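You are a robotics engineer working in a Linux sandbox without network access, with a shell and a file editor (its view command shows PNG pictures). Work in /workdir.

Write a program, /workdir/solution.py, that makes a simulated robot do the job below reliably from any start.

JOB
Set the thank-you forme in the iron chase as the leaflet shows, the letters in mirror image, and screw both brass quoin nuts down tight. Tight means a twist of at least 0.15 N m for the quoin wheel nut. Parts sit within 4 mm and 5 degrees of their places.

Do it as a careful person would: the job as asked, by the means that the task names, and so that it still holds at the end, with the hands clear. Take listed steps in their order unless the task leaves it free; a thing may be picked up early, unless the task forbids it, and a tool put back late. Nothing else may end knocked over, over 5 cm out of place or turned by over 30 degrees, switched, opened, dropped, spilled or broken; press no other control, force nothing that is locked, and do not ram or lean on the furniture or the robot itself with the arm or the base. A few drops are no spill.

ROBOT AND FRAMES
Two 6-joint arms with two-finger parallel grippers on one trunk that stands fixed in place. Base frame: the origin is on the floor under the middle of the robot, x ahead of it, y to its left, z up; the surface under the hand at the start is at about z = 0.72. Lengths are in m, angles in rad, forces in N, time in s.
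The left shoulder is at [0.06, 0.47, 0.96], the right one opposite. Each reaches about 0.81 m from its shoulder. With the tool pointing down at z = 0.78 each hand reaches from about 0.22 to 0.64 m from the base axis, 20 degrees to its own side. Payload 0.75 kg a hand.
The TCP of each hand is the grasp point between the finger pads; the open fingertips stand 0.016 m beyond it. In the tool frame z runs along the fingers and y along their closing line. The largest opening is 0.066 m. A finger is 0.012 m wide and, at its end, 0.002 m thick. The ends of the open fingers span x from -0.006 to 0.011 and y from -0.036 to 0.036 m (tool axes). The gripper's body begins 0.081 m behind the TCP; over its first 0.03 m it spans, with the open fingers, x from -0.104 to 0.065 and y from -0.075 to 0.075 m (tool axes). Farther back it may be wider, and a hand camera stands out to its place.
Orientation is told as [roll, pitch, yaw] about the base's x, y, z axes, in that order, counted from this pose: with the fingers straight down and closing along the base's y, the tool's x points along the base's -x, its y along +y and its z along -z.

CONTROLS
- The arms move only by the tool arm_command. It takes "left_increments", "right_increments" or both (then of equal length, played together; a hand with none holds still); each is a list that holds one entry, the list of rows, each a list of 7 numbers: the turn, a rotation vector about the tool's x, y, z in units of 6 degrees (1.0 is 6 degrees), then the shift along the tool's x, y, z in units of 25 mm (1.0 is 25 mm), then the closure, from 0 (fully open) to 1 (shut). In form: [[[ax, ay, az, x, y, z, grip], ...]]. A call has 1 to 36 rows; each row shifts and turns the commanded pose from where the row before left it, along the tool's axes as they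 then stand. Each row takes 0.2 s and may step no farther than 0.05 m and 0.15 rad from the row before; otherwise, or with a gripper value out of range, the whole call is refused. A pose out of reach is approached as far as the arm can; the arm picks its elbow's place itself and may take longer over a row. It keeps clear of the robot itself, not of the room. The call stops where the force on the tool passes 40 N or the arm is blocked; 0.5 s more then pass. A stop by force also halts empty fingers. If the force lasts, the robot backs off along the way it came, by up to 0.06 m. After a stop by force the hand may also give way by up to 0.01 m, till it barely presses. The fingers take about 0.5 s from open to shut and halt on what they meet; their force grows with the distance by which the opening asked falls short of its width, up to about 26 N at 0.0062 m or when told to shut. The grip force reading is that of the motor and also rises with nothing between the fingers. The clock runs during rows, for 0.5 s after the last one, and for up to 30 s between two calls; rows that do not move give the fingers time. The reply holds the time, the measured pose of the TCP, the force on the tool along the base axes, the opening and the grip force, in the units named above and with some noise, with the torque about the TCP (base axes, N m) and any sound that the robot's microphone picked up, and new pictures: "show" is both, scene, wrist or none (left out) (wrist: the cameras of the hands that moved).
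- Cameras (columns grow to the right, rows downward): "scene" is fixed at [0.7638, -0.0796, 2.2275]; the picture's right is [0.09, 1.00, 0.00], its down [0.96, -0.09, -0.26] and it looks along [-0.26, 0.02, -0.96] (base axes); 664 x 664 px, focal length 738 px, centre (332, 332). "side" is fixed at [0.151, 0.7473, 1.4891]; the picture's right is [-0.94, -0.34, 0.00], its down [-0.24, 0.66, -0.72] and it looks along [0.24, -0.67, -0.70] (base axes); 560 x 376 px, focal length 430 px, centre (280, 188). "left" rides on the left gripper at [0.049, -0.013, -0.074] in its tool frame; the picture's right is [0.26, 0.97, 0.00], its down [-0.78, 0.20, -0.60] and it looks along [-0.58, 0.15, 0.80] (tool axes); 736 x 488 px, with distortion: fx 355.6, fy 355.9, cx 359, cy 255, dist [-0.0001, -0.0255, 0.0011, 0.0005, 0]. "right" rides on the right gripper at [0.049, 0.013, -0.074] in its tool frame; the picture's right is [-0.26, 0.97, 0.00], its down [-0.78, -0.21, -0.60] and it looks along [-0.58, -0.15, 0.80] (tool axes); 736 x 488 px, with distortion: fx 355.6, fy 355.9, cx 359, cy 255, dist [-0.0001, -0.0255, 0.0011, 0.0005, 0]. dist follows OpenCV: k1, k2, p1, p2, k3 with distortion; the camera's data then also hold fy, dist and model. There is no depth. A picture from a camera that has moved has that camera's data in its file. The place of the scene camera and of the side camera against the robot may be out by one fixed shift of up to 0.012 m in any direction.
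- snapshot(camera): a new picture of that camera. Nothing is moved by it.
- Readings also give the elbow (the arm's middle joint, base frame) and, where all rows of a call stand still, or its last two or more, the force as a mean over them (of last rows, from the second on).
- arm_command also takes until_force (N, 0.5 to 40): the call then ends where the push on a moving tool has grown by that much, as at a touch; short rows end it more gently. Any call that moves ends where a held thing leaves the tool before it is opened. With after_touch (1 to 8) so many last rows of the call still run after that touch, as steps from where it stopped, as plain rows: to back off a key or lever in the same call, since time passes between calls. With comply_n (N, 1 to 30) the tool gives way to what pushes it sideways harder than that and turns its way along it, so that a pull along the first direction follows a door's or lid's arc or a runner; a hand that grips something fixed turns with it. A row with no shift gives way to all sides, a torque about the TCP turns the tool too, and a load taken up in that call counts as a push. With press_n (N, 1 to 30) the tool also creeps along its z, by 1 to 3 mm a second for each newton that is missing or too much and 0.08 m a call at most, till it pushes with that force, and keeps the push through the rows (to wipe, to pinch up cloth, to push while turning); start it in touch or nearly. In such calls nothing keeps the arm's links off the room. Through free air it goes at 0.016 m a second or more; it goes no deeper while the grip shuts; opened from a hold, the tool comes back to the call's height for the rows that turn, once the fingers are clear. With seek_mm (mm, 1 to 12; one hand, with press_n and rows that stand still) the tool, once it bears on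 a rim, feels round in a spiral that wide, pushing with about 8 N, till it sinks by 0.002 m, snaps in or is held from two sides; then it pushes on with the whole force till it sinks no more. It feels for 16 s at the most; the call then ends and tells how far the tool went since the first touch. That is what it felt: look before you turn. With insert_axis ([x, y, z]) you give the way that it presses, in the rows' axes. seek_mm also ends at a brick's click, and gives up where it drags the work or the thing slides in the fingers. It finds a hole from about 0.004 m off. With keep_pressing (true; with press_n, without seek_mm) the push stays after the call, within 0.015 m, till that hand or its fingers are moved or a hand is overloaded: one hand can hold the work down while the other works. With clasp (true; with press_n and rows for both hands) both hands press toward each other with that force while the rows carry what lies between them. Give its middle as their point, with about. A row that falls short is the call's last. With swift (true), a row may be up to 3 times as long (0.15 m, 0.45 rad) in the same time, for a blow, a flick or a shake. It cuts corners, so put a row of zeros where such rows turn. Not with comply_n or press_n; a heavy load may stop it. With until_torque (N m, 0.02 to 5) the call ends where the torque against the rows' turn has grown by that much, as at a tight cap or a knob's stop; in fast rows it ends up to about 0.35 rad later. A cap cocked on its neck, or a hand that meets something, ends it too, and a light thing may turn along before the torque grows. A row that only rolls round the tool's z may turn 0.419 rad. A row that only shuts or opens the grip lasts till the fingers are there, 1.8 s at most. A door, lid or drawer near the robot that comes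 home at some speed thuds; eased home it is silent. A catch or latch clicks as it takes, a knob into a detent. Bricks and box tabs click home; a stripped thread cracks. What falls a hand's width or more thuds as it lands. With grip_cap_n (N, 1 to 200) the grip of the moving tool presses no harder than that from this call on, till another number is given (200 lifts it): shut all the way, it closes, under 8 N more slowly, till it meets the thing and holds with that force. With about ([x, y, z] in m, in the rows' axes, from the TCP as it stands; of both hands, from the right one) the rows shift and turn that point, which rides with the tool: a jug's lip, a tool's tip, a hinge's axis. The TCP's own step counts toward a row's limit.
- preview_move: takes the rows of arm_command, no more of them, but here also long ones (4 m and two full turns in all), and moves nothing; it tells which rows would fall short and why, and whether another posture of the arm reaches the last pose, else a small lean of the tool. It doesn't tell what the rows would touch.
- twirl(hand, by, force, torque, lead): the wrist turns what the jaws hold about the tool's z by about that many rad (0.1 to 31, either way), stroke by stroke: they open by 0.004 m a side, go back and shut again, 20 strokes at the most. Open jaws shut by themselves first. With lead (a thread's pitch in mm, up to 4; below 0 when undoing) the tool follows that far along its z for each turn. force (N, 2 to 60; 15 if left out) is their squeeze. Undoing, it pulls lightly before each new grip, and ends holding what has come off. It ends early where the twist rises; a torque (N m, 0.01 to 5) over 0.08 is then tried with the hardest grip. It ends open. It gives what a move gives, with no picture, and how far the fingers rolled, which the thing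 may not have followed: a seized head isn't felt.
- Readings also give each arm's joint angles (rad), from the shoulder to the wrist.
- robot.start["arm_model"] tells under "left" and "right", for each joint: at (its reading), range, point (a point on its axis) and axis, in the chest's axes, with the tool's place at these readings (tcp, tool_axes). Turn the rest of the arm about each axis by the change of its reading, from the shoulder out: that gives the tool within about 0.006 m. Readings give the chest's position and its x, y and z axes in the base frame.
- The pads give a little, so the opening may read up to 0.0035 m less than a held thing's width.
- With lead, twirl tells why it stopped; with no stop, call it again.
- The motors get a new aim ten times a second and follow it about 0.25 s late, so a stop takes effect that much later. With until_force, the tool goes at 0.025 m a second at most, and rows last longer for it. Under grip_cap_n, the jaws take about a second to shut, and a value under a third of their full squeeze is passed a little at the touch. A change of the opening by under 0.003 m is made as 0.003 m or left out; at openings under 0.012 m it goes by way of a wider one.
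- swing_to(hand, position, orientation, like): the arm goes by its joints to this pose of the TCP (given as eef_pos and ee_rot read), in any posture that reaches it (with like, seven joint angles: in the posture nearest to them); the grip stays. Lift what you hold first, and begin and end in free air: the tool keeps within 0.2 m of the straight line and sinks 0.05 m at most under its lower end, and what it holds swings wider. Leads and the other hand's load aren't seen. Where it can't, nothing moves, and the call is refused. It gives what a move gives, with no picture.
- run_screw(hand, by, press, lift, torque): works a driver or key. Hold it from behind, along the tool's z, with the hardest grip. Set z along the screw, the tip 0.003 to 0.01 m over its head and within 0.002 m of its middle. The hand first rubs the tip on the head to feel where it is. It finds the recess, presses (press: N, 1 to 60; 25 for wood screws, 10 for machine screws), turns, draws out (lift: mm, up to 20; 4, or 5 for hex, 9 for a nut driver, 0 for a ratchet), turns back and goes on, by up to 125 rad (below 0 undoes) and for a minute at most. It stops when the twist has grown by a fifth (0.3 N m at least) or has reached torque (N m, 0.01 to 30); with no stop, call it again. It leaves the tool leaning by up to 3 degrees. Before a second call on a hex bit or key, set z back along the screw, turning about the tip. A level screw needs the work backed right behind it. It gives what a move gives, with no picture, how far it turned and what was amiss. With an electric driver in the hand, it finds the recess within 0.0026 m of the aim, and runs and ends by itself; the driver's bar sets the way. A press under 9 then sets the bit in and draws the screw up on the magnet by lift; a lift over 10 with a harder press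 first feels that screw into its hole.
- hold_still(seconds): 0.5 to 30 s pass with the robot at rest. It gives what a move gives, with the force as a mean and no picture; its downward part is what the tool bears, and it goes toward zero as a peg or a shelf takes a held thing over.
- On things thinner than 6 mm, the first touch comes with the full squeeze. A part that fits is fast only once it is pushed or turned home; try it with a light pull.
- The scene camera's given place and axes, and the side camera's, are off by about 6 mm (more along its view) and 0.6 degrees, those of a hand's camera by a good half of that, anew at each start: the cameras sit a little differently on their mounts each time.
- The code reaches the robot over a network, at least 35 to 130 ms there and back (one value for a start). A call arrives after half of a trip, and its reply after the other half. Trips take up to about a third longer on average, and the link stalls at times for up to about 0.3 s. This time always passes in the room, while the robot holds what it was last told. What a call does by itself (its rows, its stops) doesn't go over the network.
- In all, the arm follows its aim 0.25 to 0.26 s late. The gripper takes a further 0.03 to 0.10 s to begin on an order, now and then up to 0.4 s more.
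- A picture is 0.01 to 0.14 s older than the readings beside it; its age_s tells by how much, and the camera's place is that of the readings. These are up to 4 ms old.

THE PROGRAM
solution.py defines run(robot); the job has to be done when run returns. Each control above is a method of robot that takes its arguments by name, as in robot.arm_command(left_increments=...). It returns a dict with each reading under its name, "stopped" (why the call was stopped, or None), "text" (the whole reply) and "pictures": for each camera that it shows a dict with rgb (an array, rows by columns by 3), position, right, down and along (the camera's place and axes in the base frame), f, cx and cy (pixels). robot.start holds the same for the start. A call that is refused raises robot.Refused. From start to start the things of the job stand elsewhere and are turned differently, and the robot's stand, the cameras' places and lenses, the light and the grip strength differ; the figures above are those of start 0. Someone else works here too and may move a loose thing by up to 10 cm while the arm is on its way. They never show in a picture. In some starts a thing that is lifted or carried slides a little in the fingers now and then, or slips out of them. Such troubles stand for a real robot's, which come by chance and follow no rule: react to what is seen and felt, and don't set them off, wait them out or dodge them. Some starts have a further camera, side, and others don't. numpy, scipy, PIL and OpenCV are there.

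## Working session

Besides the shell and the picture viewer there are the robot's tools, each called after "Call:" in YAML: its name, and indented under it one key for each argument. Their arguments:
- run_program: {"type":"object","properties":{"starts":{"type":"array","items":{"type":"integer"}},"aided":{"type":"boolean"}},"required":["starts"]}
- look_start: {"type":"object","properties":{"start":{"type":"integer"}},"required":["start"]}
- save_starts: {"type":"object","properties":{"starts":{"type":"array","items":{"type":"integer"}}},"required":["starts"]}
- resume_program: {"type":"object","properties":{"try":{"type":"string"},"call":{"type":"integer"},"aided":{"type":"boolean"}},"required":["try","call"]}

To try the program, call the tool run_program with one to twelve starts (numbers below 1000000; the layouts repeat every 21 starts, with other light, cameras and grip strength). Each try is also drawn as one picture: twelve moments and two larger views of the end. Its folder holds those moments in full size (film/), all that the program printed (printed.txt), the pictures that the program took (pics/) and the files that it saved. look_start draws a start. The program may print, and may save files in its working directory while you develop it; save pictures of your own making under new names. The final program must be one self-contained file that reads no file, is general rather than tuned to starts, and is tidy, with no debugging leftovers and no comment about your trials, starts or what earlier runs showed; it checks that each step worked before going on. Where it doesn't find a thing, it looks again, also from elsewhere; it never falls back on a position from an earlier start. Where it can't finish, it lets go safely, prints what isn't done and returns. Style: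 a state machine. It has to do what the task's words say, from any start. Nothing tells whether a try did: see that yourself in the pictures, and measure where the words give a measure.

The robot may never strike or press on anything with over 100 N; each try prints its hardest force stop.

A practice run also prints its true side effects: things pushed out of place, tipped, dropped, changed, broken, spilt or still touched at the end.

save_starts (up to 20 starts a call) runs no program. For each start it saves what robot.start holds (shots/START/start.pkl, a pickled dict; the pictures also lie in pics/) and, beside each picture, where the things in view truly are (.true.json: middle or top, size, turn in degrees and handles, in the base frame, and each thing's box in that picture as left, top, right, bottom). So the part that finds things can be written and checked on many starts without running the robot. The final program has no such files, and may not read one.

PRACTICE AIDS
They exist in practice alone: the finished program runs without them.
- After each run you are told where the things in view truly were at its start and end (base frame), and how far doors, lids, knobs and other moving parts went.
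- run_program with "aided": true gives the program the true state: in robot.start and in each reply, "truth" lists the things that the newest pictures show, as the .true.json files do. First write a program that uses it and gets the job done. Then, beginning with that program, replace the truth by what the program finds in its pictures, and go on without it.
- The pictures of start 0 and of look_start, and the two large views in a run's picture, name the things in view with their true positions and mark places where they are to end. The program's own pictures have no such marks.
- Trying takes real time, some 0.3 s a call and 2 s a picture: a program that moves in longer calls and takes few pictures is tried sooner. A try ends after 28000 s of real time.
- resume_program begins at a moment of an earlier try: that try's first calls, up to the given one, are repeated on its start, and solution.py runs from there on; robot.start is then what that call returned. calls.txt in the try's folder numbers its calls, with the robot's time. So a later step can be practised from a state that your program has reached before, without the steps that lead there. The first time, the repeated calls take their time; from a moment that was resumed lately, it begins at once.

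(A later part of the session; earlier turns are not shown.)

```bash
cd /workdir; cat src/80_plans.py; cat dev/opt_roll.py; cat dev/opt_full.py
```

```text
# ---------------------------------------------------------------- planning

RELEASE = 3.5
APPROACH = 12.0
LOW_FINGERS = (0, 3, 6, 9, 13, 17, 22)
GAPS = np.array([3, 5, 7, 9, 12, 16, 21, 27, 36, 48, 62, 80.0])
PUSH_ROOM = 16.5
OVERSHOOT = 2.5
STAGING_COST = 5.0
BETWEEN_ARMS = (280, 0)
SKEWS = sorted(itertools.product(span(0.3, 0.1), span(0.6, 0.3)), key=lambda skew: 2 * abs(skew[0]) + abs(skew[1]))
AWKWARD = 25.0
TOOL_DOWN_REACH = 595.0
EASY_WRIST = (0.0, 1.4, 0.0)
NUT_START = 1.0
NUT_LEAN = 0.25
NUT_OPENING = 35.0


@dataclass
class Grips:
    """Poses of the hand in a part's frame, with the width between the fingers and a cost for each."""
    poses: np.ndarray
    widths: np.ndarray
    costs: np.ndarray

    def __getitem__(self, keep):
        return Grips(self.poses[keep], self.widths[keep], self.costs[keep])

    def clearance(self, parts, extra, boxes):
        """How far the hand, so much wider open, stays from the boxes with each grip on a part at its pose."""
        hands, least = parts @ self.poses, np.zeros(len(self.poses))
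        for width in np.unique(self.widths):
            these = self.widths == width
            least[these] = clearance(moved(hands[these], finger_points(width + extra, LOW_FINGERS)), boxes, 6)
        return np.minimum(least, clearance(moved(hands, BODY_POINTS), boxes + [TABLE_TOP], 14) - 8)


def grips_for(kind):
    long, wide, _ = kind.size
    if kind is NUT:
        offsets, heights, yaws = [0], [1.5], np.arange(12) * np.pi / 6
    elif kind is QUOIN:
        offsets, heights, yaws = [0, -24, 24], [6.5], [0, np.pi]
    elif kind.name in BLOCKS:
        offsets, heights, yaws = [0], [8, 12], np.arange(4) * np.pi / 2
    else:
        offsets, heights, yaws = np.array([-1, -0.8, -0.4, 0, 0.4, 0.8, 1]) * (long / 2 - 8), [3, 5, 7], [0, np.pi]
    offset, height, yaw, lean = grid(offsets, heights, yaws, np.arange(-7, 8) * 0.11)
    ahead = 4 * np.tan(lean)
    lowest = np.maximum(height, (heights[0] if kind is QUOIN else 1.5) + 5 * np.abs(np.sin(lean)))
    poses = hand_pose(offset + ahead * np.cos(yaw), ahead * np.sin(yaw), lowest, yaw, lean)
    costs = ((25 if kind is NUT else 10) * lean ** 2 + (0.3 + 8 * lean ** 2) * (lean < 0) + 4 * (np.abs(lean) > 0.7)
             + (offset / (6 if kind is QUOIN else 38)) ** 2 + 0.3 * (height - heights[0]))
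    return Grips(poses, np.where((np.abs(np.sin(yaw)) > 0.9) & (kind is not NUT), long, wide), costs)


def twins(thing):
    """The poses in which the thing looks as it does."""
    return [thing.pose, thing.pose @ turn(2, np.pi)] if thing.kind.period == np.pi else [thing.pose]


def corners_of(kind, poses, step=500):
    return moved(poses, Box(np.eye(4), kind.size).surface(step))


def stud_in_the_way(slot, poses):
    """Whether a part at these poses in the chase's frame would meet a stud while it is pushed into the slot."""
    low, high = corners_of(slot.kind, poses).min(-2)[..., :2], corners_of(slot.kind, slot.pose).max(0)[:2]
    return np.any([((low < np.add(stud, 5)) & (high > np.subtract(stud, 5))).all(-1) for stud in STUDS], 0)


def gaps_to(chase, thing, goal):
    """How far the thing's corners, at most, are short of their places along the chase's two axes."""
    pose = min(twins(thing), key=lambda twin: abs(wrap(heading(twin) - heading(goal))))
    return ((corners_of(thing.kind, goal) - corners_of(thing.kind, pose)) @ chase[:3, :2]).max(0)


def lies_before(room, slot, thing):
    """Whether a thing lies on the bed so that pushes alone bring it into the slot."""
    goal = room.chase @ slot.pose
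    return (thing.kind not in (WIDE_ON_SIDE, QUOIN, NUT) and room.on_bed(thing)
            and gaps_to(room.chase, thing, goal).min() > -OVERSHOOT
            and abs(wrap(heading(thing.pose) - heading(goal), thing.kind.period)) < 0.2
            and not stud_in_the_way(slot, inverse(room.chase) @ thing.pose))


def set_downs(room, slot, thing):
    """Where a part may be let go on its way into a slot, with a cost for each pose.

    Type and furniture go down a little way off, to leave room for the fingers, and are pushed home afterwards.
    The ends of a bar are the least sure, so they get more room.
    """
    goal = room.chase @ slot.pose
    if slot.kind is QUOIN:
        return raised(goal, np.array([8.5, 9.8, 11.0])), np.array([0, 1.5, 4.0])
    if slot.kind is NUT:
        return goal @ shift(0, 0, 5) @ turn(2, np.arange(18) * np.pi / 9), np.zeros(18)
    x, y, yaw = grid(GAPS, GAPS, span(0.06 if slot.kind.size[0] > 100 else 0, 0.03))
    square = shift(-x, -y, 0) @ slot.pose
    poses = square @ turn(2, yaw)
    points = corners_of(slot.kind, poses, 4)
    ends = corners_of(slot.kind, poses @ np.diag([1.035, 1, 1, 1]), 4)
    spare, end_spare = (clearance(moved(room.chase, outline), room.obstacles(thing), 5) for outline in (points, ends))
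    usable = ((points.min(1)[:, :2] + np.array(INSIDE) / 2 > PUSH_ROOM - 100 * np.abs(yaw)[:, None]).all(1)
              & ~stud_in_the_way(slot, square) & (spare > 1.8))
    costs = 0.08 * (x + y) + 0.0007 * (x ** 2 + y ** 2) + 10 * np.abs(yaw) + 0.3 * (5 - end_spare) ** 2
    return (room.chase @ poses)[usable], costs[usable]


def placing_costs(room, arms, slot, thing, grips, margin=JOINT_MARGIN):
    """The set-downs, and what it costs each arm (first axis) to reach each (second) with each grip (third)."""
    poses, costs = set_downs(room, slot, thing)
    turns = turn(2, -np.linspace(0, NUT_START, 6 if slot.kind is NUT else 1))
    strains = np.max([[arm.strain((poses @ turned)[:, None] @ grips.poses, margin) for arm in arms] for turned in turns], 0)
    if slot.kind is QUOIN:
        strains[:, :, np.abs(tip_of(grips.poses)[:, 0]) > 15] = np.inf
    if slot.kind is NUT:
        strains[:, :, grips.poses[:, 2, 2] > -np.cos(NUT_LEAN)] += 12
    total, others = np.full(strains.shape, np.inf), room.obstacles(thing)
    for index in np.argsort(costs):
        worth = (costs[index] + strains[:, index] < total.min(1)).any(0)
        if worth.any():
            spare = grips[worth].clearance(poses[index], RELEASE, others)
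            cost = np.where(spare > 0.2, costs[index] + 0.4 * np.maximum(0, 2.5 - spare) ** 2, np.inf)
            total[:, index, worth] = cost + strains[:, index, worth]
    return poses, total


def staging_spots(room, thing, period):
    """Free poses on the table between the arms, turned by up to period, with a cost for each."""
    x, y, yaw = grid(np.arange(215, 440, 16), span(280, 20), np.arange(0, max(period, 0.1) - 0.01, np.pi / 8))
    poses = level(x, y, TABLE, yaw)
    spare = clearance(corners_of(thing.kind, poses, 12), room.hazards(thing) + room.taken, 35)
    return poses[spare > 12], ((35 - spare) / 15)[spare > 12] ** 2


@dataclass
class Transfer:
    """One arm's pick of a thing at a pose, and where it is taken: to a set-down, or to a staging spot for another pick.

    A thing that lies awkwardly is taken with the hand askew, and the shutting fingers tip and turn it by the skew.
    """
    arm: Arm
    pose: np.ndarray
    skew: np.ndarray
    grip: np.ndarray
    width: float
    opening: float
    awkwardness: float
    target: np.ndarray
    staged: bool


def skews_of(grips, rock, swivel):
    """For each grip, the part's move when the hand is rocked sideways and swivelled about the vertical."""
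    feet = level(*tip_of(grips.poses).T[:2], 0, heading(grips.poses))
    return feet @ level(0, 0, grips.widths * abs(rock) / 4, swivel) @ turn(0, rock) @ inverse(feet)


def under_stand(hands):
    return clearance(moved(hands, hand_points(FULL_OPENING)), [UNDER_STAND], 10) < 6


def hovering(hands):
    """Where hands wait before they go in: straight above, or back along the fingers if those reach under the stand."""
    backs = np.where(under_stand(hands)[:, None], -1.5 * hands[:, :3, 2], [0, 0, 1])
    return shift(*(HOVER * backs).T) @ hands


def crowding(room, arm, thing, grips, pose, extra):
    """What the things round about add to the cost of each grip, with the fingers so much wider open."""
    hands = pose @ grips.poses
    spare = grips.clearance(pose, extra, room.obstacles(thing) + [room.bed()] * (not room.on_bed(thing)))
    hovers = hovering(hands)
    able = (spare > 0.5) & ~under_stand(hovers) & (arm.slack(hovers) > JOINT_MARGIN)
    return np.where(able, 0.1 * (6 - spare) ** 2 + 3 * under_stand(hands) + room.distrust(hands), np.inf)


def cheapest(costs, limit, suits):
    """The row and column of the lowest cost under the limit for which suits holds, or None."""
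    order = np.argsort(costs, axis=None)[:9000]
    order = order[costs.flat[order] < limit]
    for first in range(0, len(order), 300):
        rows, columns = np.unravel_index(order[first:first + 300], costs.shape)
        for index in np.flatnonzero(suits(rows, columns)):
            return rows[index], columns[index]
    return None


def plan_transfer(room, arms, slot, thing):
    """The cheapest transfer, or None if no hand can take the thing as it lies."""
    kind, grips = thing.kind, grips_for(thing.kind)
    poses, placing = placing_costs(room, arms, slot, thing, grips)
    spots, spot_costs = staging_spots(room, thing, kind.period)
    onward = 60 + length(origin(spots)[:, :2] - BETWEEN_ARMS) / 20
    at_spots = [arm.strain(spots[:, None] @ grips.poses) for arm in arms]
    for strains, costs in zip(at_spots, placing.min(1, initial=np.inf) + grips.costs):
        onward = np.minimum(onward, (strains + costs).min(1))
    staging = [strains + (spot_costs + onward + STAGING_COST)[:, None] for strains in at_spots]
    skewed = [(rock, swivel) for rock, swivel in SKEWS if abs(rock) < kind.size[2] / 110 and abs(swivel) < 55 / kind.size[0]]
    best = np.inf, None
    for (rock, swivel), pose, (index, arm) in itertools.product(skewed, twins(thing), enumerate(arms)):
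        skews, room_to_turn = skews_of(grips, rock, swivel), APPROACH + 28 * abs(swivel)
        ways = [(spots, staging[index], True), (poses, placing[index], False)][:1 if rock or swivel else 2]
        picking = grips.costs + arm.strain(pose @ skews @ grips.poses) + 20 * abs(rock) + 10 * abs(swivel)
        picking[(grips.widths > kind.size[1]) & (swivel != 0)] = np.inf
        if min((costs + picking).min(initial=np.inf) for _, costs, _ in ways) >= best[0]:
            continue
        picking += crowding(room, arm, thing, grips, pose @ skews, room_to_turn)
        if swivel:
            swung = clearance(corners_of(kind, pose @ skews, 10), room.obstacles(thing), 1)
            picking += np.where(swung > -10, 1 - swung, np.inf)
        for targets, costs, staged in ways:
            costs = costs + picking
            choice = cheapest(costs, best[0], lambda rows, columns: not staged or grips[columns].clearance(
                spots[rows], APPROACH, room.hazards(thing)) > 2)
            if choice:
                (target, grip), width = choice, grips.widths[choice[1]]
                best = costs[target, grip], Transfer(arm, pose, skews[grip], grips.poses[grip], width, width + room_to_turn,
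                                                     picking[grip], targets[target], staged)
    return best[1]


def plan_delivery(room, slot, plan, lay_aside):
    """The plan, fitted to the grip that the hand really has. Where that won't do, the load goes to a staging spot."""
    arm, thing = plan.arm, plan.arm.load
    grip = inverse(arm.in_hand)
    if not (plan.staged or lay_aside):
        held = Grips(grip[None], np.array([plan.width]), np.zeros(1))
        poses, costs = placing_costs(room, [arm], slot, thing, held, JOINT_MARGIN / 3)
        if costs.min(initial=np.inf) < np.inf:
            return replace(plan, target=poses[costs.argmin()])
    spots, costs = staging_spots(room, thing, 2 * np.pi)
    if plan.staged:
        costs += length(origin(spots - plan.target)) + 50 * np.abs(wrap(heading(spots) - heading(plan.target)))
    costs += length(origin(spots)[:, :2] - BETWEEN_ARMS) / 50 + arm.strain(spots @ grip, JOINT_MARGIN / 3)
    costs[clearance(moved(spots @ grip, BODY_POINTS), room.hazards(thing), 10) < 8] = np.inf
    if costs.min(initial=np.inf) == np.inf:
        raise Setback("no room to lay it down")
    return replace(plan, target=spots[costs.argmin()], staged=True)


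def plan_roll(room, arm):
    """A free spot, the hand's pose there with the load rolled as far over as can be, and the pose to draw back to."""
    spots, spot_costs = staging_spots(room, arm.load, 2 * np.pi)
    grip, rolls = inverse(arm.in_hand), np.outer([1, -1], np.arange(0.5, 1, 0.05)).ravel()
    foot = level(*tip_of(grip)[:2], 0, heading(grip))
    hands = foot @ turn(0, rolls) @ inverse(foot) @ grip
    hands = raised(hands, 1 - moved(hands, finger_points(arm.opening, (0,)))[..., 2].min(1))
    drawn = shift(*np.outer(foot[:3, 1], -np.sign(rolls) * 36)) @ raised(hands, 8)
    costs = 5 * spot_costs[:, None] - 20 * np.abs(rolls) + sum(arm.strain(spots[:, None] @ poses) for poses in (hands, drawn))
    costs += (arm.joints_for(spots[:, None] @ hands)[..., 3:] - EASY_WRIST) ** 2 @ [1, 2, 0.3]
    costs[:, moved(hands, BODY_POINTS[BODY_POINTS[:, 2] < -70])[..., 2].min(1) < 8] = np.inf
    choice = cheapest(costs, np.inf, lambda rows, columns: np.minimum(*(
        clearance(moved(spots[rows] @ poses[columns], hand_points(arm.opening)), room.hazards(), 10)
        for poses in (hands, drawn))) > 8)
    if choice is None:
        raise Setback("no room to roll it over")
    spot, roll = spots[choice[0]], choice[1]
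    return spot, spot @ hands[roll], spot @ drawn[roll]


@dataclass
class Push:
    arm: Arm
    opening: float
    start: np.ndarray
    end: np.ndarray
    outcome: np.ndarray


def plan_push(room, arms, thing, goal, direction, beyond=0.0, off_middle=0.0):
    """A stroke of the fingertips that drives a thing in a direction, towards its goal and so far beyond.

    An arm that pushes towards its own shoulder rides up as it presses and would roll a bar, so it aims lower.
    """
    way = level(*origin(goal), direction)
    corners, home = (corners_of(thing.kind, inverse(way) @ pose, 50) for pose in (thing.pose, goal))
    face, middle, top = corners[:, 0].min(), corners[:, 1].mean() + off_middle, min(thing.kind.size[2], 20)
    breadth, best = np.ptp(home[:, 1]) - 2 * abs(off_middle), (np.inf, None)
    for opening in [0] + [opening for opening in (16, 56) if opening < breadth - 22]:
        spin, lean, roll, low, run_up, aside = grid(np.arange(0, 4, 2 if opening else 1) * np.pi / 2, span(0.72, 0.12),
                                                    span(0.6, 0.1), [4, 7.5], [5, 2.5], span(20 * (opening > 30), 20))
        hands = turn(0, roll) @ turn(1, -lean) @ turn(2, spin) @ DOWN @ shift(*-TIP)
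        points = moved(hands, finger_points(opening, np.arange(0, 26, 1.5)))
        rise = low - points[..., 2].min(1)
        ahead = np.where(points[..., 2] + rise[:, None] < top, points[..., 0], -99)
        front = ahead.max(1)
        touching = ahead > front[:, None] - 0.6
        sides = [end_of(np.where(touching, points[..., 1], np.nan), axis=1) for end_of in (np.nanmin, np.nanmax)]
        spread = np.minimum(sides[1] - sides[0], breadth)
        overhang = front - points[:, ahead.shape[1] // 2 * np.array([[0], [1]]) + np.arange(10), 0].max((1, 2))
        stop = np.minimum(home[:, 0].min(), face + 14 + 2 * spread)
        start, arrive = (way @ shift(x - front, middle + aside - (sides[0] + sides[1]) / 2, rise) @ hands
                         for x in (face - run_up, stop))
        end = way @ shift(beyond * (stop == home[:, 0].min()), 0, 0) @ inverse(way) @ arrive
        costs = (5 * (lean ** 2 + roll ** 2) + 6 * (overhang / (top - low)) ** 2 - np.sqrt(spread) / 2 + 0.2 * low
                 - 0.5 * run_up + 0.05 * np.abs(aside) + 0.02 * (home[:, 0].min() - stop) + room.distrust(start))
        costs[spread < opening] = np.inf
        fingers, others = finger_points(opening, LOW_FINGERS), room.hazards(thing)
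        for arm in arms:
            strained = costs + (arm.strain(start) + arm.strain(end)) / 2
            usable = strained < best[0]
            if not usable.any():
                continue
            first, last = start[usable], arrive[usable]
            spare = np.minimum.reduce([clearance(moved(first, fingers), others, 5)] + [
                clearance(moved(hand, fingers), others, 3) + 2.5 for hand in ((first + last) / 2, last)] + [
                clearance(moved(hand, BODY_POINTS), others + [TABLE_TOP], 14) - 8 for hand in (first, last)])
            total = np.where(spare > 0.8, strained[usable] + 0.25 * np.maximum(0, 3.5 - spare) ** 2, np.inf)
            total += 1.5 * arm.parked + 0.1 * wrap(heading(first) - heading(arm.pose)) ** 2
            if total.min() < best[0]:
                pick = total.argmin()
                outcome = shift(*way[:3, 0] * (stop[usable][pick] - corners[:, 0].min())) @ thing.pose
                inward = np.cos(direction - np.arctan2(*(SHOULDERS[arm.side] - origin(goal))[1::-1]))
                last = raised(end[usable][pick], -beyond * max(inward, 0))
                best = total[pick], Push(arm, opening, first[pick], last, outcome)
    return best[1]


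def plan_shove(room, arms, thing):
    """A push over the table, along or across a thing that no hand can take well, to where one can.

    A bar whose far side is out of reach in the middle is first swung in by its nearer end.
    """
    kind, grips, options = thing.kind, grips_for(thing.kind), []
    boxes = room.obstacles(thing) + [room.bed()] * (not room.on_bed(thing))
    for direction, distance in itertools.product(heading(thing.pose) + np.arange(4) * np.pi / 2, range(15, 150, 15)):
        path = shift(*np.outer([np.cos(direction), np.sin(direction), 0], np.linspace(0, distance, 12))) @ thing.pose
        spare = clearance(corners_of(kind, path, 10), boxes, 4)
        if spare.min() > spare[0] - 0.5:
            cost = min((grips.costs + arm.strain(pose @ grips.poses) + crowding(room, arm, thing, grips, pose, APPROACH)).min()
                       for pose in twins(Thing(kind, path[-1])) for arm in arms)
            options += [(cost + distance / 30, path[-1], direction, 0)] * bool(cost < AWKWARD)
    shoulder = min(moved(inverse(thing.pose), np.array(list(SHOULDERS.values()))), key=length)
    if kind.size[0] > 100 and length(shoulder[:2]) > TOOL_DOWN_REACH:
        end, side = np.sign(shoulder[:2])
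        options += [(2 * AWKWARD + offset, thing.pose @ shift(0, 35 * side, 0), heading(thing.pose) + side * np.pi / 2,
                     -end * side * offset) for offset in np.linspace(0, kind.size[0] / 2 - 10, 4)]
    pushes = (plan_push(room, arms, thing, goal, direction, off_middle=offset)
              for _, goal, direction, offset in sorted(options, key=lambda option: option[0]))
    return next(filter(None, pushes), None)


def plan_stroke(room, arms, nut, seat):
    """An arm and its poses along a long clockwise turn about a nut's stud, leaning as little as need be."""
    yaws, options = -np.arange(0, 4 * np.pi, 0.13), []
    fingers, others = finger_points(NUT_OPENING, LOW_FINGERS), room.obstacles(nut)
    for arm, lean in itertools.product(arms, np.arange(0, 0.75, 0.05)):
        hands = seat @ turn(2, yaws) @ hand_pose(4 * np.tan(lean), 0, 2.5 + 5 * np.sin(lean), 0, lean)
        strains = arm.strain(hands)
        usable = ((strains < 1.2) & (clearance(moved(hands, fingers), others, 3) > 1.5)
                  & (clearance(moved(hands, BODY_POINTS), others + [TABLE_TOP], 10) > 8))
        usable[1:] &= np.abs(np.diff(arm.joints_for(hands), axis=0)).max(1) < 0.3
        runs, count = ndimage.label(usable)
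        if count:
            run = np.flatnonzero(runs == np.bincount(runs)[1:].argmax() + 1)
            run = run[max(0, len(run) // 2 - 15):][:30]
            options.append((15 / len(run) + 4 * lean + strains[run].mean() / 2, arm, hands[run]))
    if not options:
        raise Setback("no way to turn the nut")
    return min(options, key=lambda option: option[0])[1:]
MOST_SETBACKS = 8
MOST_STAGINGS = 40
MOST_CALLS = 800
def choose_slots(job):
    s = forme(); return [s[7], s[0], s[1]]
Job.review = lambda self: (setattr(self, 'reviewed', True), self.choose)[1]
_carry, FORCED = Job.carry, {}
def carry(self):
    slot = self.slot; kind = slot.kind
    if self.holds_on_side():
        print('ON SIDE', kind.name, round(self.arm.opening, 1), 'lean', tilt_of(inverse(self.arm.in_hand))); return self.roll_over
    FORCED[slot] = FORCED.get(slot, 0) + 1
    print('FLAT', kind.name, round(self.arm.opening, 1), 'lean', tilt_of(inverse(self.arm.in_hand)))
    if FORCED[slot] <= (2 if kind is WIDE else 3):
        size = kind.size
        grip = self.arm.grip
        self.arm.grip = lambda o: grip(size[1] + RELEASE if abs(o - size[2] - RELEASE) < .01 else o)
        try: return self.roll_over()
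        finally: del self.arm.grip
    self.plan = plan_delivery(self.room, self.slot, self.plan, True)
    self.travel(self.arm, raised(self.hand_for(self.plan.target), HOVER - 6)); self.stage()
    return self.next_slot
Job.carry = carry
MOST_SETBACKS = 8
MOST_CALLS = 2100
```

```bash
cd /workdir; cat src/70_room.py src/75_forme.py
```

```text
# ------------------------------------------------- the room and ways through it

TABLE_TOP = Box(shift(500, 0, TABLE - 50), (2000, 2000, 50))
STAND_FRONT, STAND_FOOT, STAND_TOP = 177.0, 766.0, 838.0
STAND = ([Box(shift(STAND_FRONT - 200, 0, STAND_FOOT), (400, 1400, STAND_TOP - STAND_FOOT))]
         + [Box(shift(x, y, 830), (150, 150, 190)) for x, y, _ in SHOULDERS.values()])
UNDER_STAND = Box(shift(STAND_FRONT - 200, 0, 0), (400, 1400, STAND_TOP))


def find_edge(view):
    """How far to the right a view of the whole table shows it bare."""
    x, y = np.meshgrid(np.arange(380, 760, 4), np.arange(-300, -800, -2), indexing="ij")
    points = np.stack([x, y, np.full_like(x, TABLE)], -1)
    shades, seen = np.log(view.colours(points) + 10), view.sees(points)
    shades -= np.median(shades[y > -SURE_TABLE], 0)
    bare = seen & (np.ptp(shades, axis=-1) < 0.12) & (np.abs(shades[..., 1]) < 0.5)
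    return y[0, (bare.sum(0) < np.maximum(seen.sum(0) / 4, 5)) & (y[0] < -SURE_TABLE)].max(initial=y.min())


def clearance(points, boxes, most=40.0):
    """The least distance of each set of points (last but one axis) from the boxes, up to most."""
    least = np.full(points.shape[:-2], float(most))
    middles = np.einsum("...ij->...j", points) / points.shape[-2]
    radii = length(points - middles[..., None, :]).max(-1)
    for box in boxes:
        near = box.distance(middles.reshape(-1, 3)).reshape(radii.shape) - radii < least
        if near.any():
            least[near] = np.minimum(least[near], box.distance(points[near]).min(-1))
    return least


class Room:
    """What is known to stand on the table."""

    def __init__(self):
        self.chase = None
        self.leaflet = leaflet_box(shift(560, 0, TABLE), 1600)
        self.edge = -SURE_TABLE
        self.loose = []
        self.placed = {}
        self.taken = []
        self.tried = []

    def walls(self):
        thick = (OUTSIDE[0] - INSIDE[0]) / 2
        x, y = (np.array(INSIDE) + thick) / 2
        return ([Box(self.chase @ shift(side * x, 0, 0), (thick, OUTSIDE[1], WALL)) for side in (1, -1)]
                + [Box(self.chase @ shift(0, side * y, 0), (OUTSIDE[0], thick, WALL)) for side in (1, -1)])

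    def studs(self):
        return [Box(self.chase @ shift(*stud, 0), STUD) for stud in STUDS]

    def bed(self):
        return Box(raised(self.chase, TABLE - BED), (*PLATE, BED - TABLE))

    def counter(self):
        """The counter beside the table's right edge, and the trays on it."""
        return [Box(shift(700, self.edge - gap - 200, TABLE), (1000, 400, high)) for gap, high in ((0, 72), (30, 108))]

    def on_bed(self, thing):
        return self.bed().distance(origin(thing.pose)[None])[0] < 1

    def boxes(self, *left_out):
        return [thing.box for thing in self.loose + list(self.placed.values()) if thing not in left_out]

    def supports(self):
        """What a part may come to lie on."""
        return [self.bed()] + self.walls() + self.studs() + self.boxes()

    def blockers(self, *left_out):
        """What may hide a thing."""
        return STAND + [self.leaflet] + ([] if self.chase is None else self.walls() + self.studs()) + self.boxes(*left_out)

    def obstacles(self, *left_out):
        """What a part has to keep clear of."""
        return self.blockers(*left_out) + self.counter()

    def hazards(self, *left_out):
        """What a hand that comes from above has to keep clear of."""
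        return self.obstacles(*left_out) + [self.bed(), UNDER_STAND]

    def distrust(self, hands):
        """A cost for hand poses that are much like those that have failed."""
        return sum(6 * np.exp(-(length(tip_of(hands) - tip_of(tried)) / 30) ** 2
                              - 10 * (3 - (hands[..., :3, :3] * tried[:3, :3]).sum((-1, -2)))) for tried in self.tried)

    def forget(self, thing):
        self.loose = [other for other in self.loose if other is not thing]
        self.placed = {slot: other for slot, other in self.placed.items() if other is not thing}

    def credits(self, new):
        """Whether a find is to be believed. On the bed or on its side, a part has to show well."""
        outdone = any(old.kind is not new.kind and old.score > new.score + 0.1 and old.overlaps(new) for old in self.loose)
        return not outdone and (new.score > 0.55 or not (self.on_bed(new) or new.kind is WIDE_ON_SIDE))

    def spot(self, view):
        """Brings the loose things up to date with a view; gives its spotter and what it found."""
        spotter = Spotter(view, self.blockers(*self.loose))
        spotter.match_table(self.edge)
        found = [new for new in spotter.things(self.bed()) if self.credits(new)]
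        self.loose = found + [old for old in self.loose
                              if not any(old.overlaps(new) for new in found) and not spotter.misses(old, self.bed())]
        self.edge = min([self.edge] + [thing.box.surface(50)[:, 1].min() - 10 for thing in found if thing.score > 0.6])
        return spotter, found

    def retrieve(self, view, fallen):
        """The best match for a part that has come to rest near this pose, on the table or on what stands there."""
        kinds, supports = [kind for kind in KINDS if kind.name == fallen.kind.name], self.supports()
        alike = [thing for thing in self.loose + list(self.placed.values()) if thing.kind.tint == fallen.kind.tint]
        Spotter(view, self.blockers()).match_table(self.edge)
        best = Thing(fallen.kind, fallen.pose)
        for kind, floor in itertools.product(kinds, (TABLE, TABLE + 13, TABLE + 26)):
            spotter = Spotter(view, STAND + [self.leaflet], floor)
            for rough, margin in itertools.product(spotter.candidates(kind), (1, 4)):
                pose = rough.pose
                if length(origin(pose - fallen.pose)[:2]) > 130:
                    continue
                for reaches in ((14, 10, 7), (7, 5, 4)):
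                    for _ in range(2):
                        rest = resting(kind, pose, supports, margin)
                        pose = along_sight(view, kind, frame(rest[:3, :3], origin(pose)), origin(rest)[2])
                    found = fit_pose([view], kind.shape, pose, [kind.size[0] / 25 + 2, 4, 0.5, 0.01, 0.005, 0.08 * bool(kind.period)],
                                     reaches, supports)
                    pose = found.pose
                thing = spotter.rated(kind, found)
                thing.score -= 0.5 * any(thing.coincides(other, view) for other in alike)
                best = max(best, thing, key=lambda match: match.score)
        return best

    def route(self, arm, end):
        """The lowest clear way to a pose: up, across and down. On its way a stretched arm may dip."""
        points, boxes = arm.extent(), self.obstacles(arm.load) + [TABLE_TOP]
        start, best = arm.pose, None
        haste = min(1, length(origin(end - start)[:2]) / 80)
        heights = tip_of(start)[2], tip_of(end)[2]
        detours = sorted(itertools.product(range(0, 260, 12), (0, -50, 50, -120)), key=lambda way: way[0] + abs(way[1]) / 3)
        for rise, bulge in detours:
            first, last = (raised(pose, max(0, min(heights) + rise - z)) for pose, z in zip((start, end), heights))
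            across = sweep(arm.side, first, last, np.linspace(0, 1, 40), bulge)
            if arm.slack(across)[1:-1].min() < min(0.01, arm.slack(start)):
                continue
            wanted = np.minimum(10, 3 + 0.25 * np.minimum(*(length(origin(across - pose)) for pose in (start, end))))
            dips = haste * np.interp(arm.joints_for(across)[:, 2], [0.7, 1.5], [20, 6])
            spare = (clearance(moved(raised(across, -dips), points), boxes, 12) - wanted).min()
            if best is None or spare > best[0] + 0.5:
                best = spare, first, last, bulge
            if spare >= 0:
                break
        if best is None:
            raise Setback("no way to the pose")
        _, first, last, bulge = best
        legs = [sweep(arm.side, first, last, eased(first, last, 22 if arm.load else 30), bulge)]
        if origin(first - start)[2] > 1:
            legs.insert(0, straight(start, first, eased(start, first, 20)))
        if origin(last - end)[2] > 1:
            legs.append(straight(last, end, eased(last, end, 20)))
        return np.concatenate(legs)

    def viewpoint(self, arm, sights, distance, facing=None, slant=0.0):
        """A pose from which the arm's camera has these points in clear view, from about that slant.

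        Facing tells how far the hand is turned from pointing away from its shoulder; left out, it turns little.
        """
        target = sights.mean(0)
        away = np.arctan2(*(target - SHOULDERS[arm.side])[1::-1])
        turns = span(2.4, 0.3) if facing is None else facing + span(0.25, 0.25)
        yaw, lean, roll, far = grid(away + turns, span(0.9, 0.1), span(0.6, 0.15), [1.0, 1.2, 1.5])
        poses = hand_pose(0, 0, 0, yaw, lean, roll)
        camera = poses @ arm.mount
        ray = camera[:, :3, :3] @ [0, -0.34, 0.94]
        poses[:, :3, 3] += target - ray * (distance * far)[:, None] - origin(camera)
        cost = (np.arccos(-ray[:, 2]) - slant) ** 2 + 0.3 * roll ** 2 + 0.5 * (far - 1)
        cost += 0.02 * wrap(yaw - heading(arm.pose)) ** 2 * (facing is None)
        poses, cost = (values[arm.slack(poses) > 0.08] for values in (poses, cost))
        cost += 1 - arm.blank.sees(moved(inverse(poses), sights)).mean(1)
        cost += 3 * (STAND[0].crossed(origin(poses @ arm.mount), sights) < 1).mean(1)
        for pose in poses[np.argsort(cost)[:300]]:
            placed = moved(pose, hand_points(FULL_OPENING))
            if placed[:, 2].min() > TABLE + 45 and clearance(placed[None], self.obstacles())[0] > 18:
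                return pose
        return None
# --------------------------------------------------------------- the forme

@dataclass(eq=False)
class Slot:
    """A part's place in the chase's frame, with the forme pushed into the far left corner.

    A part is pushed while a gap is wider than the play. It is taken out again if the gaps stay wider than the leeway,
    which is generous wherever the next part of the row will close them.
    """
    kind: Kind
    pose: np.ndarray
    leeway: tuple = (3.5, 3.5)
    play: float = 1.5
    setbacks: int = 0
    stagings: int = 0
    jammed: bool = False
    offered: bool = False
    fallen: Thing = None
    turns: int = 0
    firm_readings: int = 0


def forme():
    """The slots in the leaflet's order."""
    far, left = np.array(INSIDE) / 2
    side_x, x = far - NARROW.size[0] / 2, far
    slots = [Slot(NARROW, shift(side_x, left - NARROW.size[1] / 2, 0))]
    rows = [[WIDE], [BLOCKS[name] for name in "KNAHT"], [REGLET], [BLOCKS[name] for name in ("heart", *"UOY", "heart")],
            [WIDE]]
    for row in rows:
        y = left - NARROW.size[1]
        for place, kind in enumerate(row, 1):
            upright = kind.name in BLOCKS
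            deep, wide = kind.size[:2] if upright else kind.size[1::-1]
            slots.append(Slot(kind, level(x - deep / 2, y - wide / 2, 0, 0 if upright else np.pi / 2),
                              (3.5, 15 if place < len(row) else 3.5)))
            y -= wide
        x -= deep
    slots.append(Slot(NARROW, shift(side_x, y - NARROW.size[1] / 2, 0)))
    for slot in (slots[0], slots[-2], slots[-1]):
        slot.play = 0.7
    slots += [Slot(QUOIN, level(*stud, 0, yaw)) for stud, yaw in zip(STUDS, (np.pi / 2, 0))]
    return slots + [Slot(NUT, shift(*stud, WALL)) for stud in STUDS]
```

```bash
cd /workdir; cat src/40_arm.py; cat dev/t100.py; sed -n 1,60p src/60_parts.py
```

```text
# -------------------------------------------------------------------- arms

CAMERA_MOUNTS = {"left": twist([49.22, -12.87, -73.51, -0.5439, -0.4184, 1.2644]),
                 "right": twist([49.21, 12.86, -74.18, -0.4482, -0.5825, 1.7592])}
# By how much each joint trails its aim: a fixed part, and a part for each unit of weight on it.
JOINT_SAG = np.array([[0.0, -5.4, 0.0, 0.0, 0.0, 0.0], [0.0, 6.3, 8.0, 26.0, 26.0, 0.0]]) / 1000
JOINT_FRICTION = np.array([[2.2, 1.1, 2.0, 2.5, 3.5, 2.8], [0.0, 5.7, 6.0, 0.0, 0.0, 0.0]]) / 1000
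ROW_TURN, ROW_SHIFT, ROWS_PER_CALL = np.radians(6), 25.0, 36
JOINT_MARGIN = 0.035
STRETCHED = 1.1
HOVER = 40.0


def finger_section(back):
    """A finger's cross section this far behind its end: x from and to, y from and to beyond half the opening."""
    return -1.7 - 0.36 * back, 8.1 + 0.2 * back, 0.0, 2.3 + 0.43 * back


def both_fingers(points, opening):
    points = np.asarray(points) + [0, opening / 2, 0]
    return [points, points * [1, -1, 1]]


def finger_outline(opening):
    """The edges of both fingers that a hand's camera sees against the table."""
    lines = [((6.6, 0, 16.25), (-0.2, 0, 16.25), (0, -1, 1), 5), ((-2.7, 0.28, 13.44), (-22.9, 5.85, -42.8), (0, -1, 0), 14),
             ((8.5, 3.18, 14.07), (16.1, 19.44, -23.6), (0, 1, 1), 12)]
    points = np.concatenate([np.linspace(start, end, count) for start, end, _, count in lines])
    along = np.concatenate([np.tile(np.subtract(end, start), (count, 1)) for start, end, _, count in lines])
    outward = np.concatenate([np.tile(way, (count, 1)) for _, _, way, count in lines])
    return Outline(np.concatenate(both_fingers(points, opening)), np.concatenate(both_fingers(along, 0)) / 10,
                   np.concatenate(both_fingers(outward, 0)), np.tile(BRIGHT, (2 * len(points), 1)),
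                   np.zeros(2 * len(points), bool))


def finger_hulls(opening):
    taper = [(8.1, 0, 16.3), (-1.7, 0, 16.3), (8.1, 2.3, 16.3), (-1.7, 2.3, 16.3), (-30.4, 7.9, -64), (-30.4, 30, -64),
             (24.3, 7.9, -64), (21.1, 30, -48)]
    knuckle = [(24 * np.cos(a), y, 24 * np.sin(a) - 62) for a in np.linspace(0, 2, 8) for y in (6, 27)]
    return both_fingers(taper, opening) + both_fingers(knuckle, opening)


def finger_points(opening, backs=(0, 2, 4, 6.5, 9, 12, 15, 18, 22, 27, 35, 45)):
    """Points on both fingers, in the tool's frame."""
    points = []
    for back in backs:
        x0, x1, y0, y1 = finger_section(back)
        points += [(x, y, TIP[2] - back) for x in np.linspace(x0, x1, 4) for y in (y0, y1)]
        points += [(x, y1 / 2, TIP[2] - back) for x in (x0, x1)]
    return np.concatenate(both_fingers(points, opening))


BODY_POINTS = np.concatenate([Box(shift(0, 0, -111), (76, 150, 30)).surface(30),
                              Box(shift(-66, 0, -121), (84, 56, 40)).surface(30),
                              Box(shift(49, 0, -100), (44, 70, 32)).surface(35),
                              Box(shift(0, 0, -60), (60, 120, 22)).surface(30),
                              Box(shift(0, 0, -220), (90, 90, 100)).surface(50)])


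def hand_points(opening):
    return np.concatenate([finger_points(opening, (0, 15, 35, 48)), BODY_POINTS])


def eased(start, end, speed):
    """Steps from 0 to 1 for a move between two poses at about speed mm a row, slow at both ends."""
    change = untwist(inverse(start) @ end)
    count = int(max(length(change[:3]) / speed, length(change[3:]) / 0.11)) + 2
    steps = np.arange(1, count + 1) / count
    return steps - 0.5 * np.sin(2 * np.pi * steps) / (2 * np.pi)


def weight_on(joints):
    """How hard the arm's own weight bears on each joint."""
    def height(q):
        elbow = (UPPER_ARM[1] * np.cos(q[..., 1]) - UPPER_ARM[0] * np.sin(q[..., 1])) / FOREARM
        return 2 * elbow + np.cos(q[..., 1] + q[..., 2]) + 0.3 * forward("left", q)[..., 2, 2]

    return (height(joints[..., None, :] + 1e-4 * np.eye(6)) - height(joints)[..., None]) / 1e-4


class Setback(Exception):
    """A step did not work out."""


class Arm:
    """One arm. Its poses are true ones: the readings, corrected by what its camera has shown.

    The errors hold in every posture; the drift is what is left of them just where the arm is.
    """

    def __init__(self, robot, side):
        self.robot, self.side = robot, side
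        self.errors, self.drift = np.zeros(8), np.eye(4)
        self.mount = CAMERA_MOUNTS[side]
        self.trim = np.zeros((2, 6))
        self.read(robot.start)
        self.aim, self.asked_opening = self.reading, self.opening
        self.blank, self.table_colour = None, np.full(3, np.log(130))
        self.load, self.in_hand = None, None
        self.parked = False

    def read(self, reply):
        self.reply = reply
        rotation = Rotation.from_euler("xyz", reply[self.side + "_ee_rot"]).as_matrix() @ DOWN[:3, :3]
        self.reading = frame(rotation, np.array(reply[self.side + "_eef_pos"]) * 1000)
        self.joints = backward(self.side, self.reading)
        self.opening = reply[self.side + "_grip_width"] * 1000
        self.torque = -np.dot(reply[self.side + "_ft_torque"], self.reading[:3, 2])

    @property
    def pose(self):
        return self.drift @ forward(self.side, self.joints + self.errors[:6])

    def extent(self):
        """Points on the hand and on its load, in the tool's frame."""
        points = hand_points(max(self.opening, self.asked_opening))
        return np.concatenate([points, Box(self.in_hand, self.load.kind.size).surface(12)]) if self.load else points

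    def joints_for(self, poses):
        return backward(self.side, inverse(self.drift) @ poses) - self.errors[:6]

    def camera(self, joints, errors):
        """The camera's pose for errors in the six joints and in its own tilt about the fingertips."""
        tilt = shift(*TIP) @ turn(0, errors[..., 6]) @ turn(1, errors[..., 7]) @ shift(*-TIP)
        return forward(self.side, joints + errors[..., :6]) @ tilt @ self.mount

    def slack(self, poses):
        return slack_of(self.joints_for(poses))

    def strain(self, poses, margin=JOINT_MARGIN):
        """What it costs to work in these poses: more where the arm is stretched and unsteady, endless out of reach."""
        joints = self.joints_for(poses)
        able = slack_of(joints) > margin
        able[able] = self.slack(raised(poses[able], HOVER)) > margin
        return np.where(able, 12 * np.maximum(0, 0.9 - joints[..., 2]) ** 2, np.inf)

    def lead(self, joints, ways):
        """How far the aims must lie beyond these joint angles, for joints that go up (1), down (-1) or stay (0)."""
        weight = weight_on(joints)
        return (JOINT_SAG[0] + JOINT_SAG[1] * weight + ways * (JOINT_FRICTION[0] + JOINT_FRICTION[1] * np.abs(weight))
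                + self.trim.mean(0) + ways * (self.trim[1] - self.trim[0]) / 2)

    def anchor(self):
        """Makes the pose that the rows count from a known one."""
        aim = forward(self.side, self.joints + self.lead(self.joints, 0))
        with suppress(self.robot.Refused):
            self.read(self.robot.swing_to(hand=self.side, position=(origin(aim) / 1000).tolist(),
                                          orientation=Rotation.from_matrix((aim @ DOWN)[:3, :3]).as_euler("xyz").tolist(),
                                          like=list(self.reply[self.side + "_joint angles"])))
            self.aim = aim

    def send(self, aims, **options):
        """Plays joint aims, one row each, with more rows wherever a step would be too long."""
        rows, last = [], backward(self.side, self.aim)
        for aim in np.clip(aims, JOINT_LOW + 0.002, JOINT_HIGH - 0.002):
            way = forward(self.side, np.linspace(last, aim, 5))
            steps = 4 * np.array([untwist(step) for step in inverse(way[:-1]) @ way[1:]])
            count = int(max(length(steps[:, :3]).max() / 45, length(steps[:, 3:]).max() / 0.14,
                            abs(aim[2] - last[2]) / 0.06 * (aim[2] < STRETCHED))) + 1
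            for pose in forward(self.side, np.linspace(last, aim, count + 1)[1:]):
                step = untwist(inverse(self.aim) @ pose)
                rows.append([*(step[3:] / ROW_TURN).tolist(), *(step[:3] / ROW_SHIFT).tolist(),
                             float(np.clip(1 - self.asked_opening / FULL_OPENING, 0, 1))])
                self.aim = pose
            last = aim
        for first in range(0, len(rows), ROWS_PER_CALL):
            self.read(self.robot.arm_command(**{self.side + "_increments": [rows[first:first + ROWS_PER_CALL]]}, **options))
            if self.reply["stopped"]:
                self.aim = self.reading
                raise Setback(self.reply["stopped"])

    def stay(self, rows=1, **options):
        self.send(np.tile(backward(self.side, self.aim), (rows, 1)), **options)

    def follow(self, poses, free=True, rest=0, **options):
        """Runs along the poses, each joint's aim leading by its friction. Moves through free air trim that lead."""
        path = np.vstack([self.joints, self.joints_for(poses)])
        pace = np.diff(path, axis=0) * min(len(poses), 8)
        ways = np.sign(pace) * (np.abs(pace) > 0.0012)
        aims = np.vstack([path[0] + self.lead(path[0], ways[0]), path[1:] + self.lead(path[1:], ways)])
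        self.send(np.vstack([aims] + [aims[-1]] * rest), **options)
        if free:
            left = np.clip(path[-1] - self.joints, -0.006, 0.006)
            self.trim = np.clip(self.trim + 0.3 * left * [ways[-1] < 0, ways[-1] > 0], -0.012, 0.012)

    def glide(self, end, speed=10, **options):
        self.follow(straight(self.pose, end, eased(self.pose, end, speed)), **options)

    def miss(self, target):
        """How far the fingertips are from a pose, with its turn counted at 100 mm."""
        return max(length(tip_of(self.pose) - tip_of(target)), 100 * length(untwist(inverse(self.pose) @ target)[3:]))

    def settle(self, target, within, tries=3):
        for _ in range(tries):
            if self.miss(target) > within:
                self.follow(target[None])

    def height_over(self, target):
        return tip_of(self.pose)[2] - tip_of(target)[2]

    def descend(self, target, within=3.0):
        """Goes down to a pose, with a second push if need be, and says whether it got there."""
        self.glide(target, 4, free=False)
        if self.height_over(target) > 2:
            self.follow(raised(target, -1.5)[None], free=False)
        return self.height_over(target) < within

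    def peck(self, target, rise, tries=4):
        """Comes down to a pose, rising and aiming anew for as long as something is in the way."""
        aim = target
        for attempt in range(tries):
            if attempt:
                self.glide(raised(aim, rise), 5)
                self.settle(raised(aim, rise), 1.5, 2)
            self.glide(aim, 4, free=False)
            miss = tip_of(self.pose) - tip_of(target)
            if miss[2] < 3.5:
                return True
            aim = shift(*-0.5 * miss[:2], 0) @ aim
        return False

    def held_down(self):
        """Whether what the fingers hold stays where it is under a light pull."""
        start = self.pose
        self.glide(raised(start, 7), free=False)
        held = self.height_over(start) < 3.5
        if held:
            self.glide(start, free=False)
        return held

    def wring(self, poses, piece, torque):
        """Turns along the poses, a piece at a time, and counts the pieces that end against so much twist."""
        firm = 0
        for first in range(1, len(poses), piece):
            self.follow(poses[first:first + piece], free=False)
            firm += self.torque > torque
            if firm == 3 or length(tip_of(self.pose) - tip_of(poses[first:first + piece][-1])) > 4:
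                break
        return firm

    def grip(self, opening):
        self.asked_opening = opening
        self.stay(3)

    def picture(self):
        self.stay(show="wrist")
        return self.reply["pictures"][self.side]

    def view_of(self, picture):
        view = View(picture, self.drift @ self.camera(self.joints, self.errors))
        view.arm, view.joints = self, self.joints
        for hull in finger_hulls(self.opening):
            view.hide(moved(self.pose, hull), 4)
        return view

    def look(self):
        return self.view_of(self.picture())

    def find_mount(self, picture):
        """Finds the camera's place on the hand from a picture of the open fingers."""
        nominal = CAMERA_MOUNTS[self.side]
        outline = finger_outline(self.opening).placed(inverse(nominal))
        found = fit_pose([View(picture, np.eye(4))], lambda eye: outline, np.eye(4),
                         [3, 3, 3, 0.003, 0.003, 0.003], (40, 30, 20, 12, 8, 5, 3, 3))
        if found.share > 0.75:
            self.mount = nominal @ inverse(found.pose)
        self.blank = self.view_of(picture)
        self.blank.pose = self.mount
        return found.share > 0.75
"""rolls: where the part ends against the hand's foot"""
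from replay import *
from core import *
for run in sys.argv[1:]:
    T=Try(run)
    for k,x in enumerate(T.states[:-3]):
        if x[1] not in('roll_over','carry') or x[1]=='carry' and T.states[k+1][1]!='choose': continue
        n0,n1=x[0],T.states[k+1][0]; j=state(T,n0,x[1]); a=j.arm; op=a.opening
        try: s,h,d=plan_roll(j.room,a)
        except Setback: continue
        F=level(*tip_of(h)[:2],TABLE,np.arctan2(*(tip_of(d)-tip_of(h))[1::-1])); out=[]
        for n in range(n0+1,n1+1):
            r=T.cs[n][2]
            if isinstance(r,dict) and T.cs[n][0]=='arm_command':
                a.read(unpack(r)); a.drift=np.eye(4); p=moved(inverse(F),tip_of(a.pose)[None])[0]
                low=moved(a.pose,finger_points(a.opening,(0,)))[:,2].min()-TABLE
                if p[2]<30: out.append('(%.1f,%.1f low %.1f)'%(p[0],p[2],low))
        nx=[y for y in T.states[k+1:] if y[1]=='grasp'][:1]
        if not nx: continue
        j2=state(T,nx[0][0],'grasp'); c=inverse(F)@j2.thing.pose
        g=inverse(j.arm.in_hand)
        print(n0,j.slot.kind.name[:4],'op %.1f'%op,'t %.1f'%tip_of(g)[2],'roll %.0f'%np.degrees(abs(np.arcsin(h[2,1]))),' '.join(out),'-> back %.1f'%(c[0,3]-c[1,3]*c[0,0]/c[1,0]),'yaw %.0f'%np.degrees(wrap(heading(c)-np.pi/2,np.pi)))
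# --------------------------------------------------------------- the parts

def mirrored(half):
    return np.r_[half, np.multiply(half, [-1, 1])[::-1]]


def half_turned(half):
    return np.r_[half, np.negative(half)]


def quartered(quarter):
    return mirrored(np.r_[quarter, np.multiply(quarter, [1, -1])[::-1]])


# For each block its width, then its face's outline and holes as seen from above: (right, up), clockwise.
GLYPHS = {
    "T": (25, mirrored([(10.5, 18.7), (10.5, 12.3), (3.2, 12.3), (3.2, -18.7)])),
    "H": (30, quartered([(6.6, 3.2), (6.6, 18.7), (12.9, 18.7)])),
    "A": (32, mirrored([(3.5, 18.6), (14.1, -18.6), (7.3, -18.6), (4.7, -10.3)]), mirrored([(0, 6.5), (3.1, -4.9)])),
    "N": (30, half_turned([(-13.2, 18.5), (-7, 18.5), (-7, -6.6), (6.4, 18.5), (13.2, 18.5)])),
    "K": (27, [(-11.5, 18.6), (-4.8, 18.6), (5.3, 3), (5.3, 18.6), (11.5, 18.6), (11.5, -18.6), (5.3, -18.6), (5.3, -3), (1.9, -3),
               (-4.8, -18.6), (-11.5, -18.6), (-2.3, 3.5)]),
    "Y": (28, mirrored([(0, 6.3), (5.2, 18.7), (12.1, 18.7), (3.2, -2.8), (3.2, -18.7)])),
    "O": (31, quartered([(0, 18.6), (6.9, 16.8), (12.3, 11.2), (14, 0)]),
          quartered([(0, 12.3), (3.7, 11.2), (6.8, 8.1), (7.5, 0)])),
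    "U": (29, mirrored([(0, -12.2), (3.3, -11.3), (5.5, -8.8), (6.3, -5.7), (6.3, 18.7), (12.6, 18.7), (12.6, -6.3), (10.8, -12.3),
                        (6.4, -16.8), (0, -18.6)])),
    "heart": (28, mirrored([(0, 7), (2.7, 9.2), (5.8, 10), (9.4, 9), (11.7, 6.1), (12.1, 2.7), (11, -0.1),
                            (0, -12.9)])),
    "E": (24, [(-10, 18.5), (10, 18.5), (10, -18.5), (-10, -18.5), (-10, -12.2), (3.7, -12.2), (3.7, -3.1), (-8, -3.1),
               (-8, 3.1), (3.7, 3.1), (3.7, 12.2), (-10, 12.2)]),
    "L": (23, [(3.1, 18.6), (9.2, 18.6), (9.2, -18.6), (-9.2, -18.6), (-9.2, -12.5), (3.1, -12.5)]),
}
STENCIL_STEP = 0.5
QUOIN_HOLE = 9.4
QUOIN_ENDS = np.array([[88.0, 0, 0], [-88.0, 0, 0]])
NUT_HOLE = 8.4


def stencil_of(*layers):
    """A picture (rows along x) of polygons, each painted with its value over the ones before."""
    half = int(max(length(np.array(polygon)).max() for polygon, _ in layers) / STENCIL_STEP) + 4
    image = np.zeros((2 * half + 1, 2 * half + 1), np.float32)
    for polygon, value in layers:
        cv2.fillPoly(image, [np.round((polygon[:, ::-1] / STENCIL_STEP + half) * 16).astype(np.int32)], value, shift=4)
    return image


class Kind:
    """A kind of part: its size and edges, and a stencil that is 1 where it has its tint and -1 where it has not.

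    A tint is the logarithm of red over green and of green over blue, less the table's; without one, dark counts.
    """

    def __init__(self, name, size, period, rims, tint, stencil, stencil_z, body=()):
        self.name, self.size, self.period, self.rims, self.body = name, size, period, rims, list(body)
        self.tint, self.stencil, self.stencil_z = tint, stencil, stencil_z
        stride = max(2, len(stencil) // 60)
        inner = np.abs(cv2.blur(stencil, (3, 3))) > 0.99
        rows, columns = (axis * stride for axis in np.nonzero(inner[::stride, ::stride]))
```

```bash
cd /workdir; ls runs | tail -5; cat dev/t72.py; for r in runs/027*; do echo $r; grep -c "no way" $r/log.txt; done; grep -n "^!!" runs/027*/log.txt | grep "no way" | head -3
```

```text
026_start123
027_start112
027_start114
027_start118
028_start118
"""t72.py RUN:CALL...: the plan for a grasp state, with shoves."""
from replay import *
from core import *
import time
def tilt(P): return round(np.degrees(np.arccos(min(1,abs(P[2,2])))))
def show(j):
    t=j.thing
    for k in range(4):
        t0=time.time(); p=plan_transfer(j.room,j.arms,j.slot,t); t1=time.time()
        print('  ',t.kind.name,origin(t.pose),round(np.degrees(heading(t.pose))),'r',min(round(length((origin(t.pose)-s)[:2])) for s in SHOULDERS.values()),'plan',p and (p.arm.side,'awk %.1f'%p.awkwardness,tilt(p.grip),tilt(p.skew),round(np.degrees(heading(p.skew))),p.staged,origin(p.target),origin(hovering((p.pose@p.skew@p.grip)[None])[0]-p.pose@p.skew@p.grip)),'%.1fs'%(t1-t0))
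        if p and p.awkwardness<=AWKWARD: break
        s=plan_shove(j.room,j.arms,t); print('   shove',s and (s.arm.side,s.opening,tilt(s.start),tip_of(s.start),tip_of(s.end),origin(s.outcome),'q3 %.2f'%s.arm.joints_for(s.start)[2]),'%.1fs'%(time.time()-t1))
        if not s: break
        t.pose=s.outcome
if __name__=='__main__':
  for a in sys.argv[1:]:
    run,n=a.split(':'); T=Try(run); j=state(T,int(n),'grasp'); print(a); j.room.edge=-700; show(j)
runs/027_start112
0
runs/027_start114
9
runs/027_start118
0
runs/027_start114/log.txt:168:!! #241 grasp: no way to take it
runs/027_start114/log.txt:175:!! #247 grasp: no way to take it
runs/027_start114/log.txt:184:!! #253 grasp: no way to take it
```

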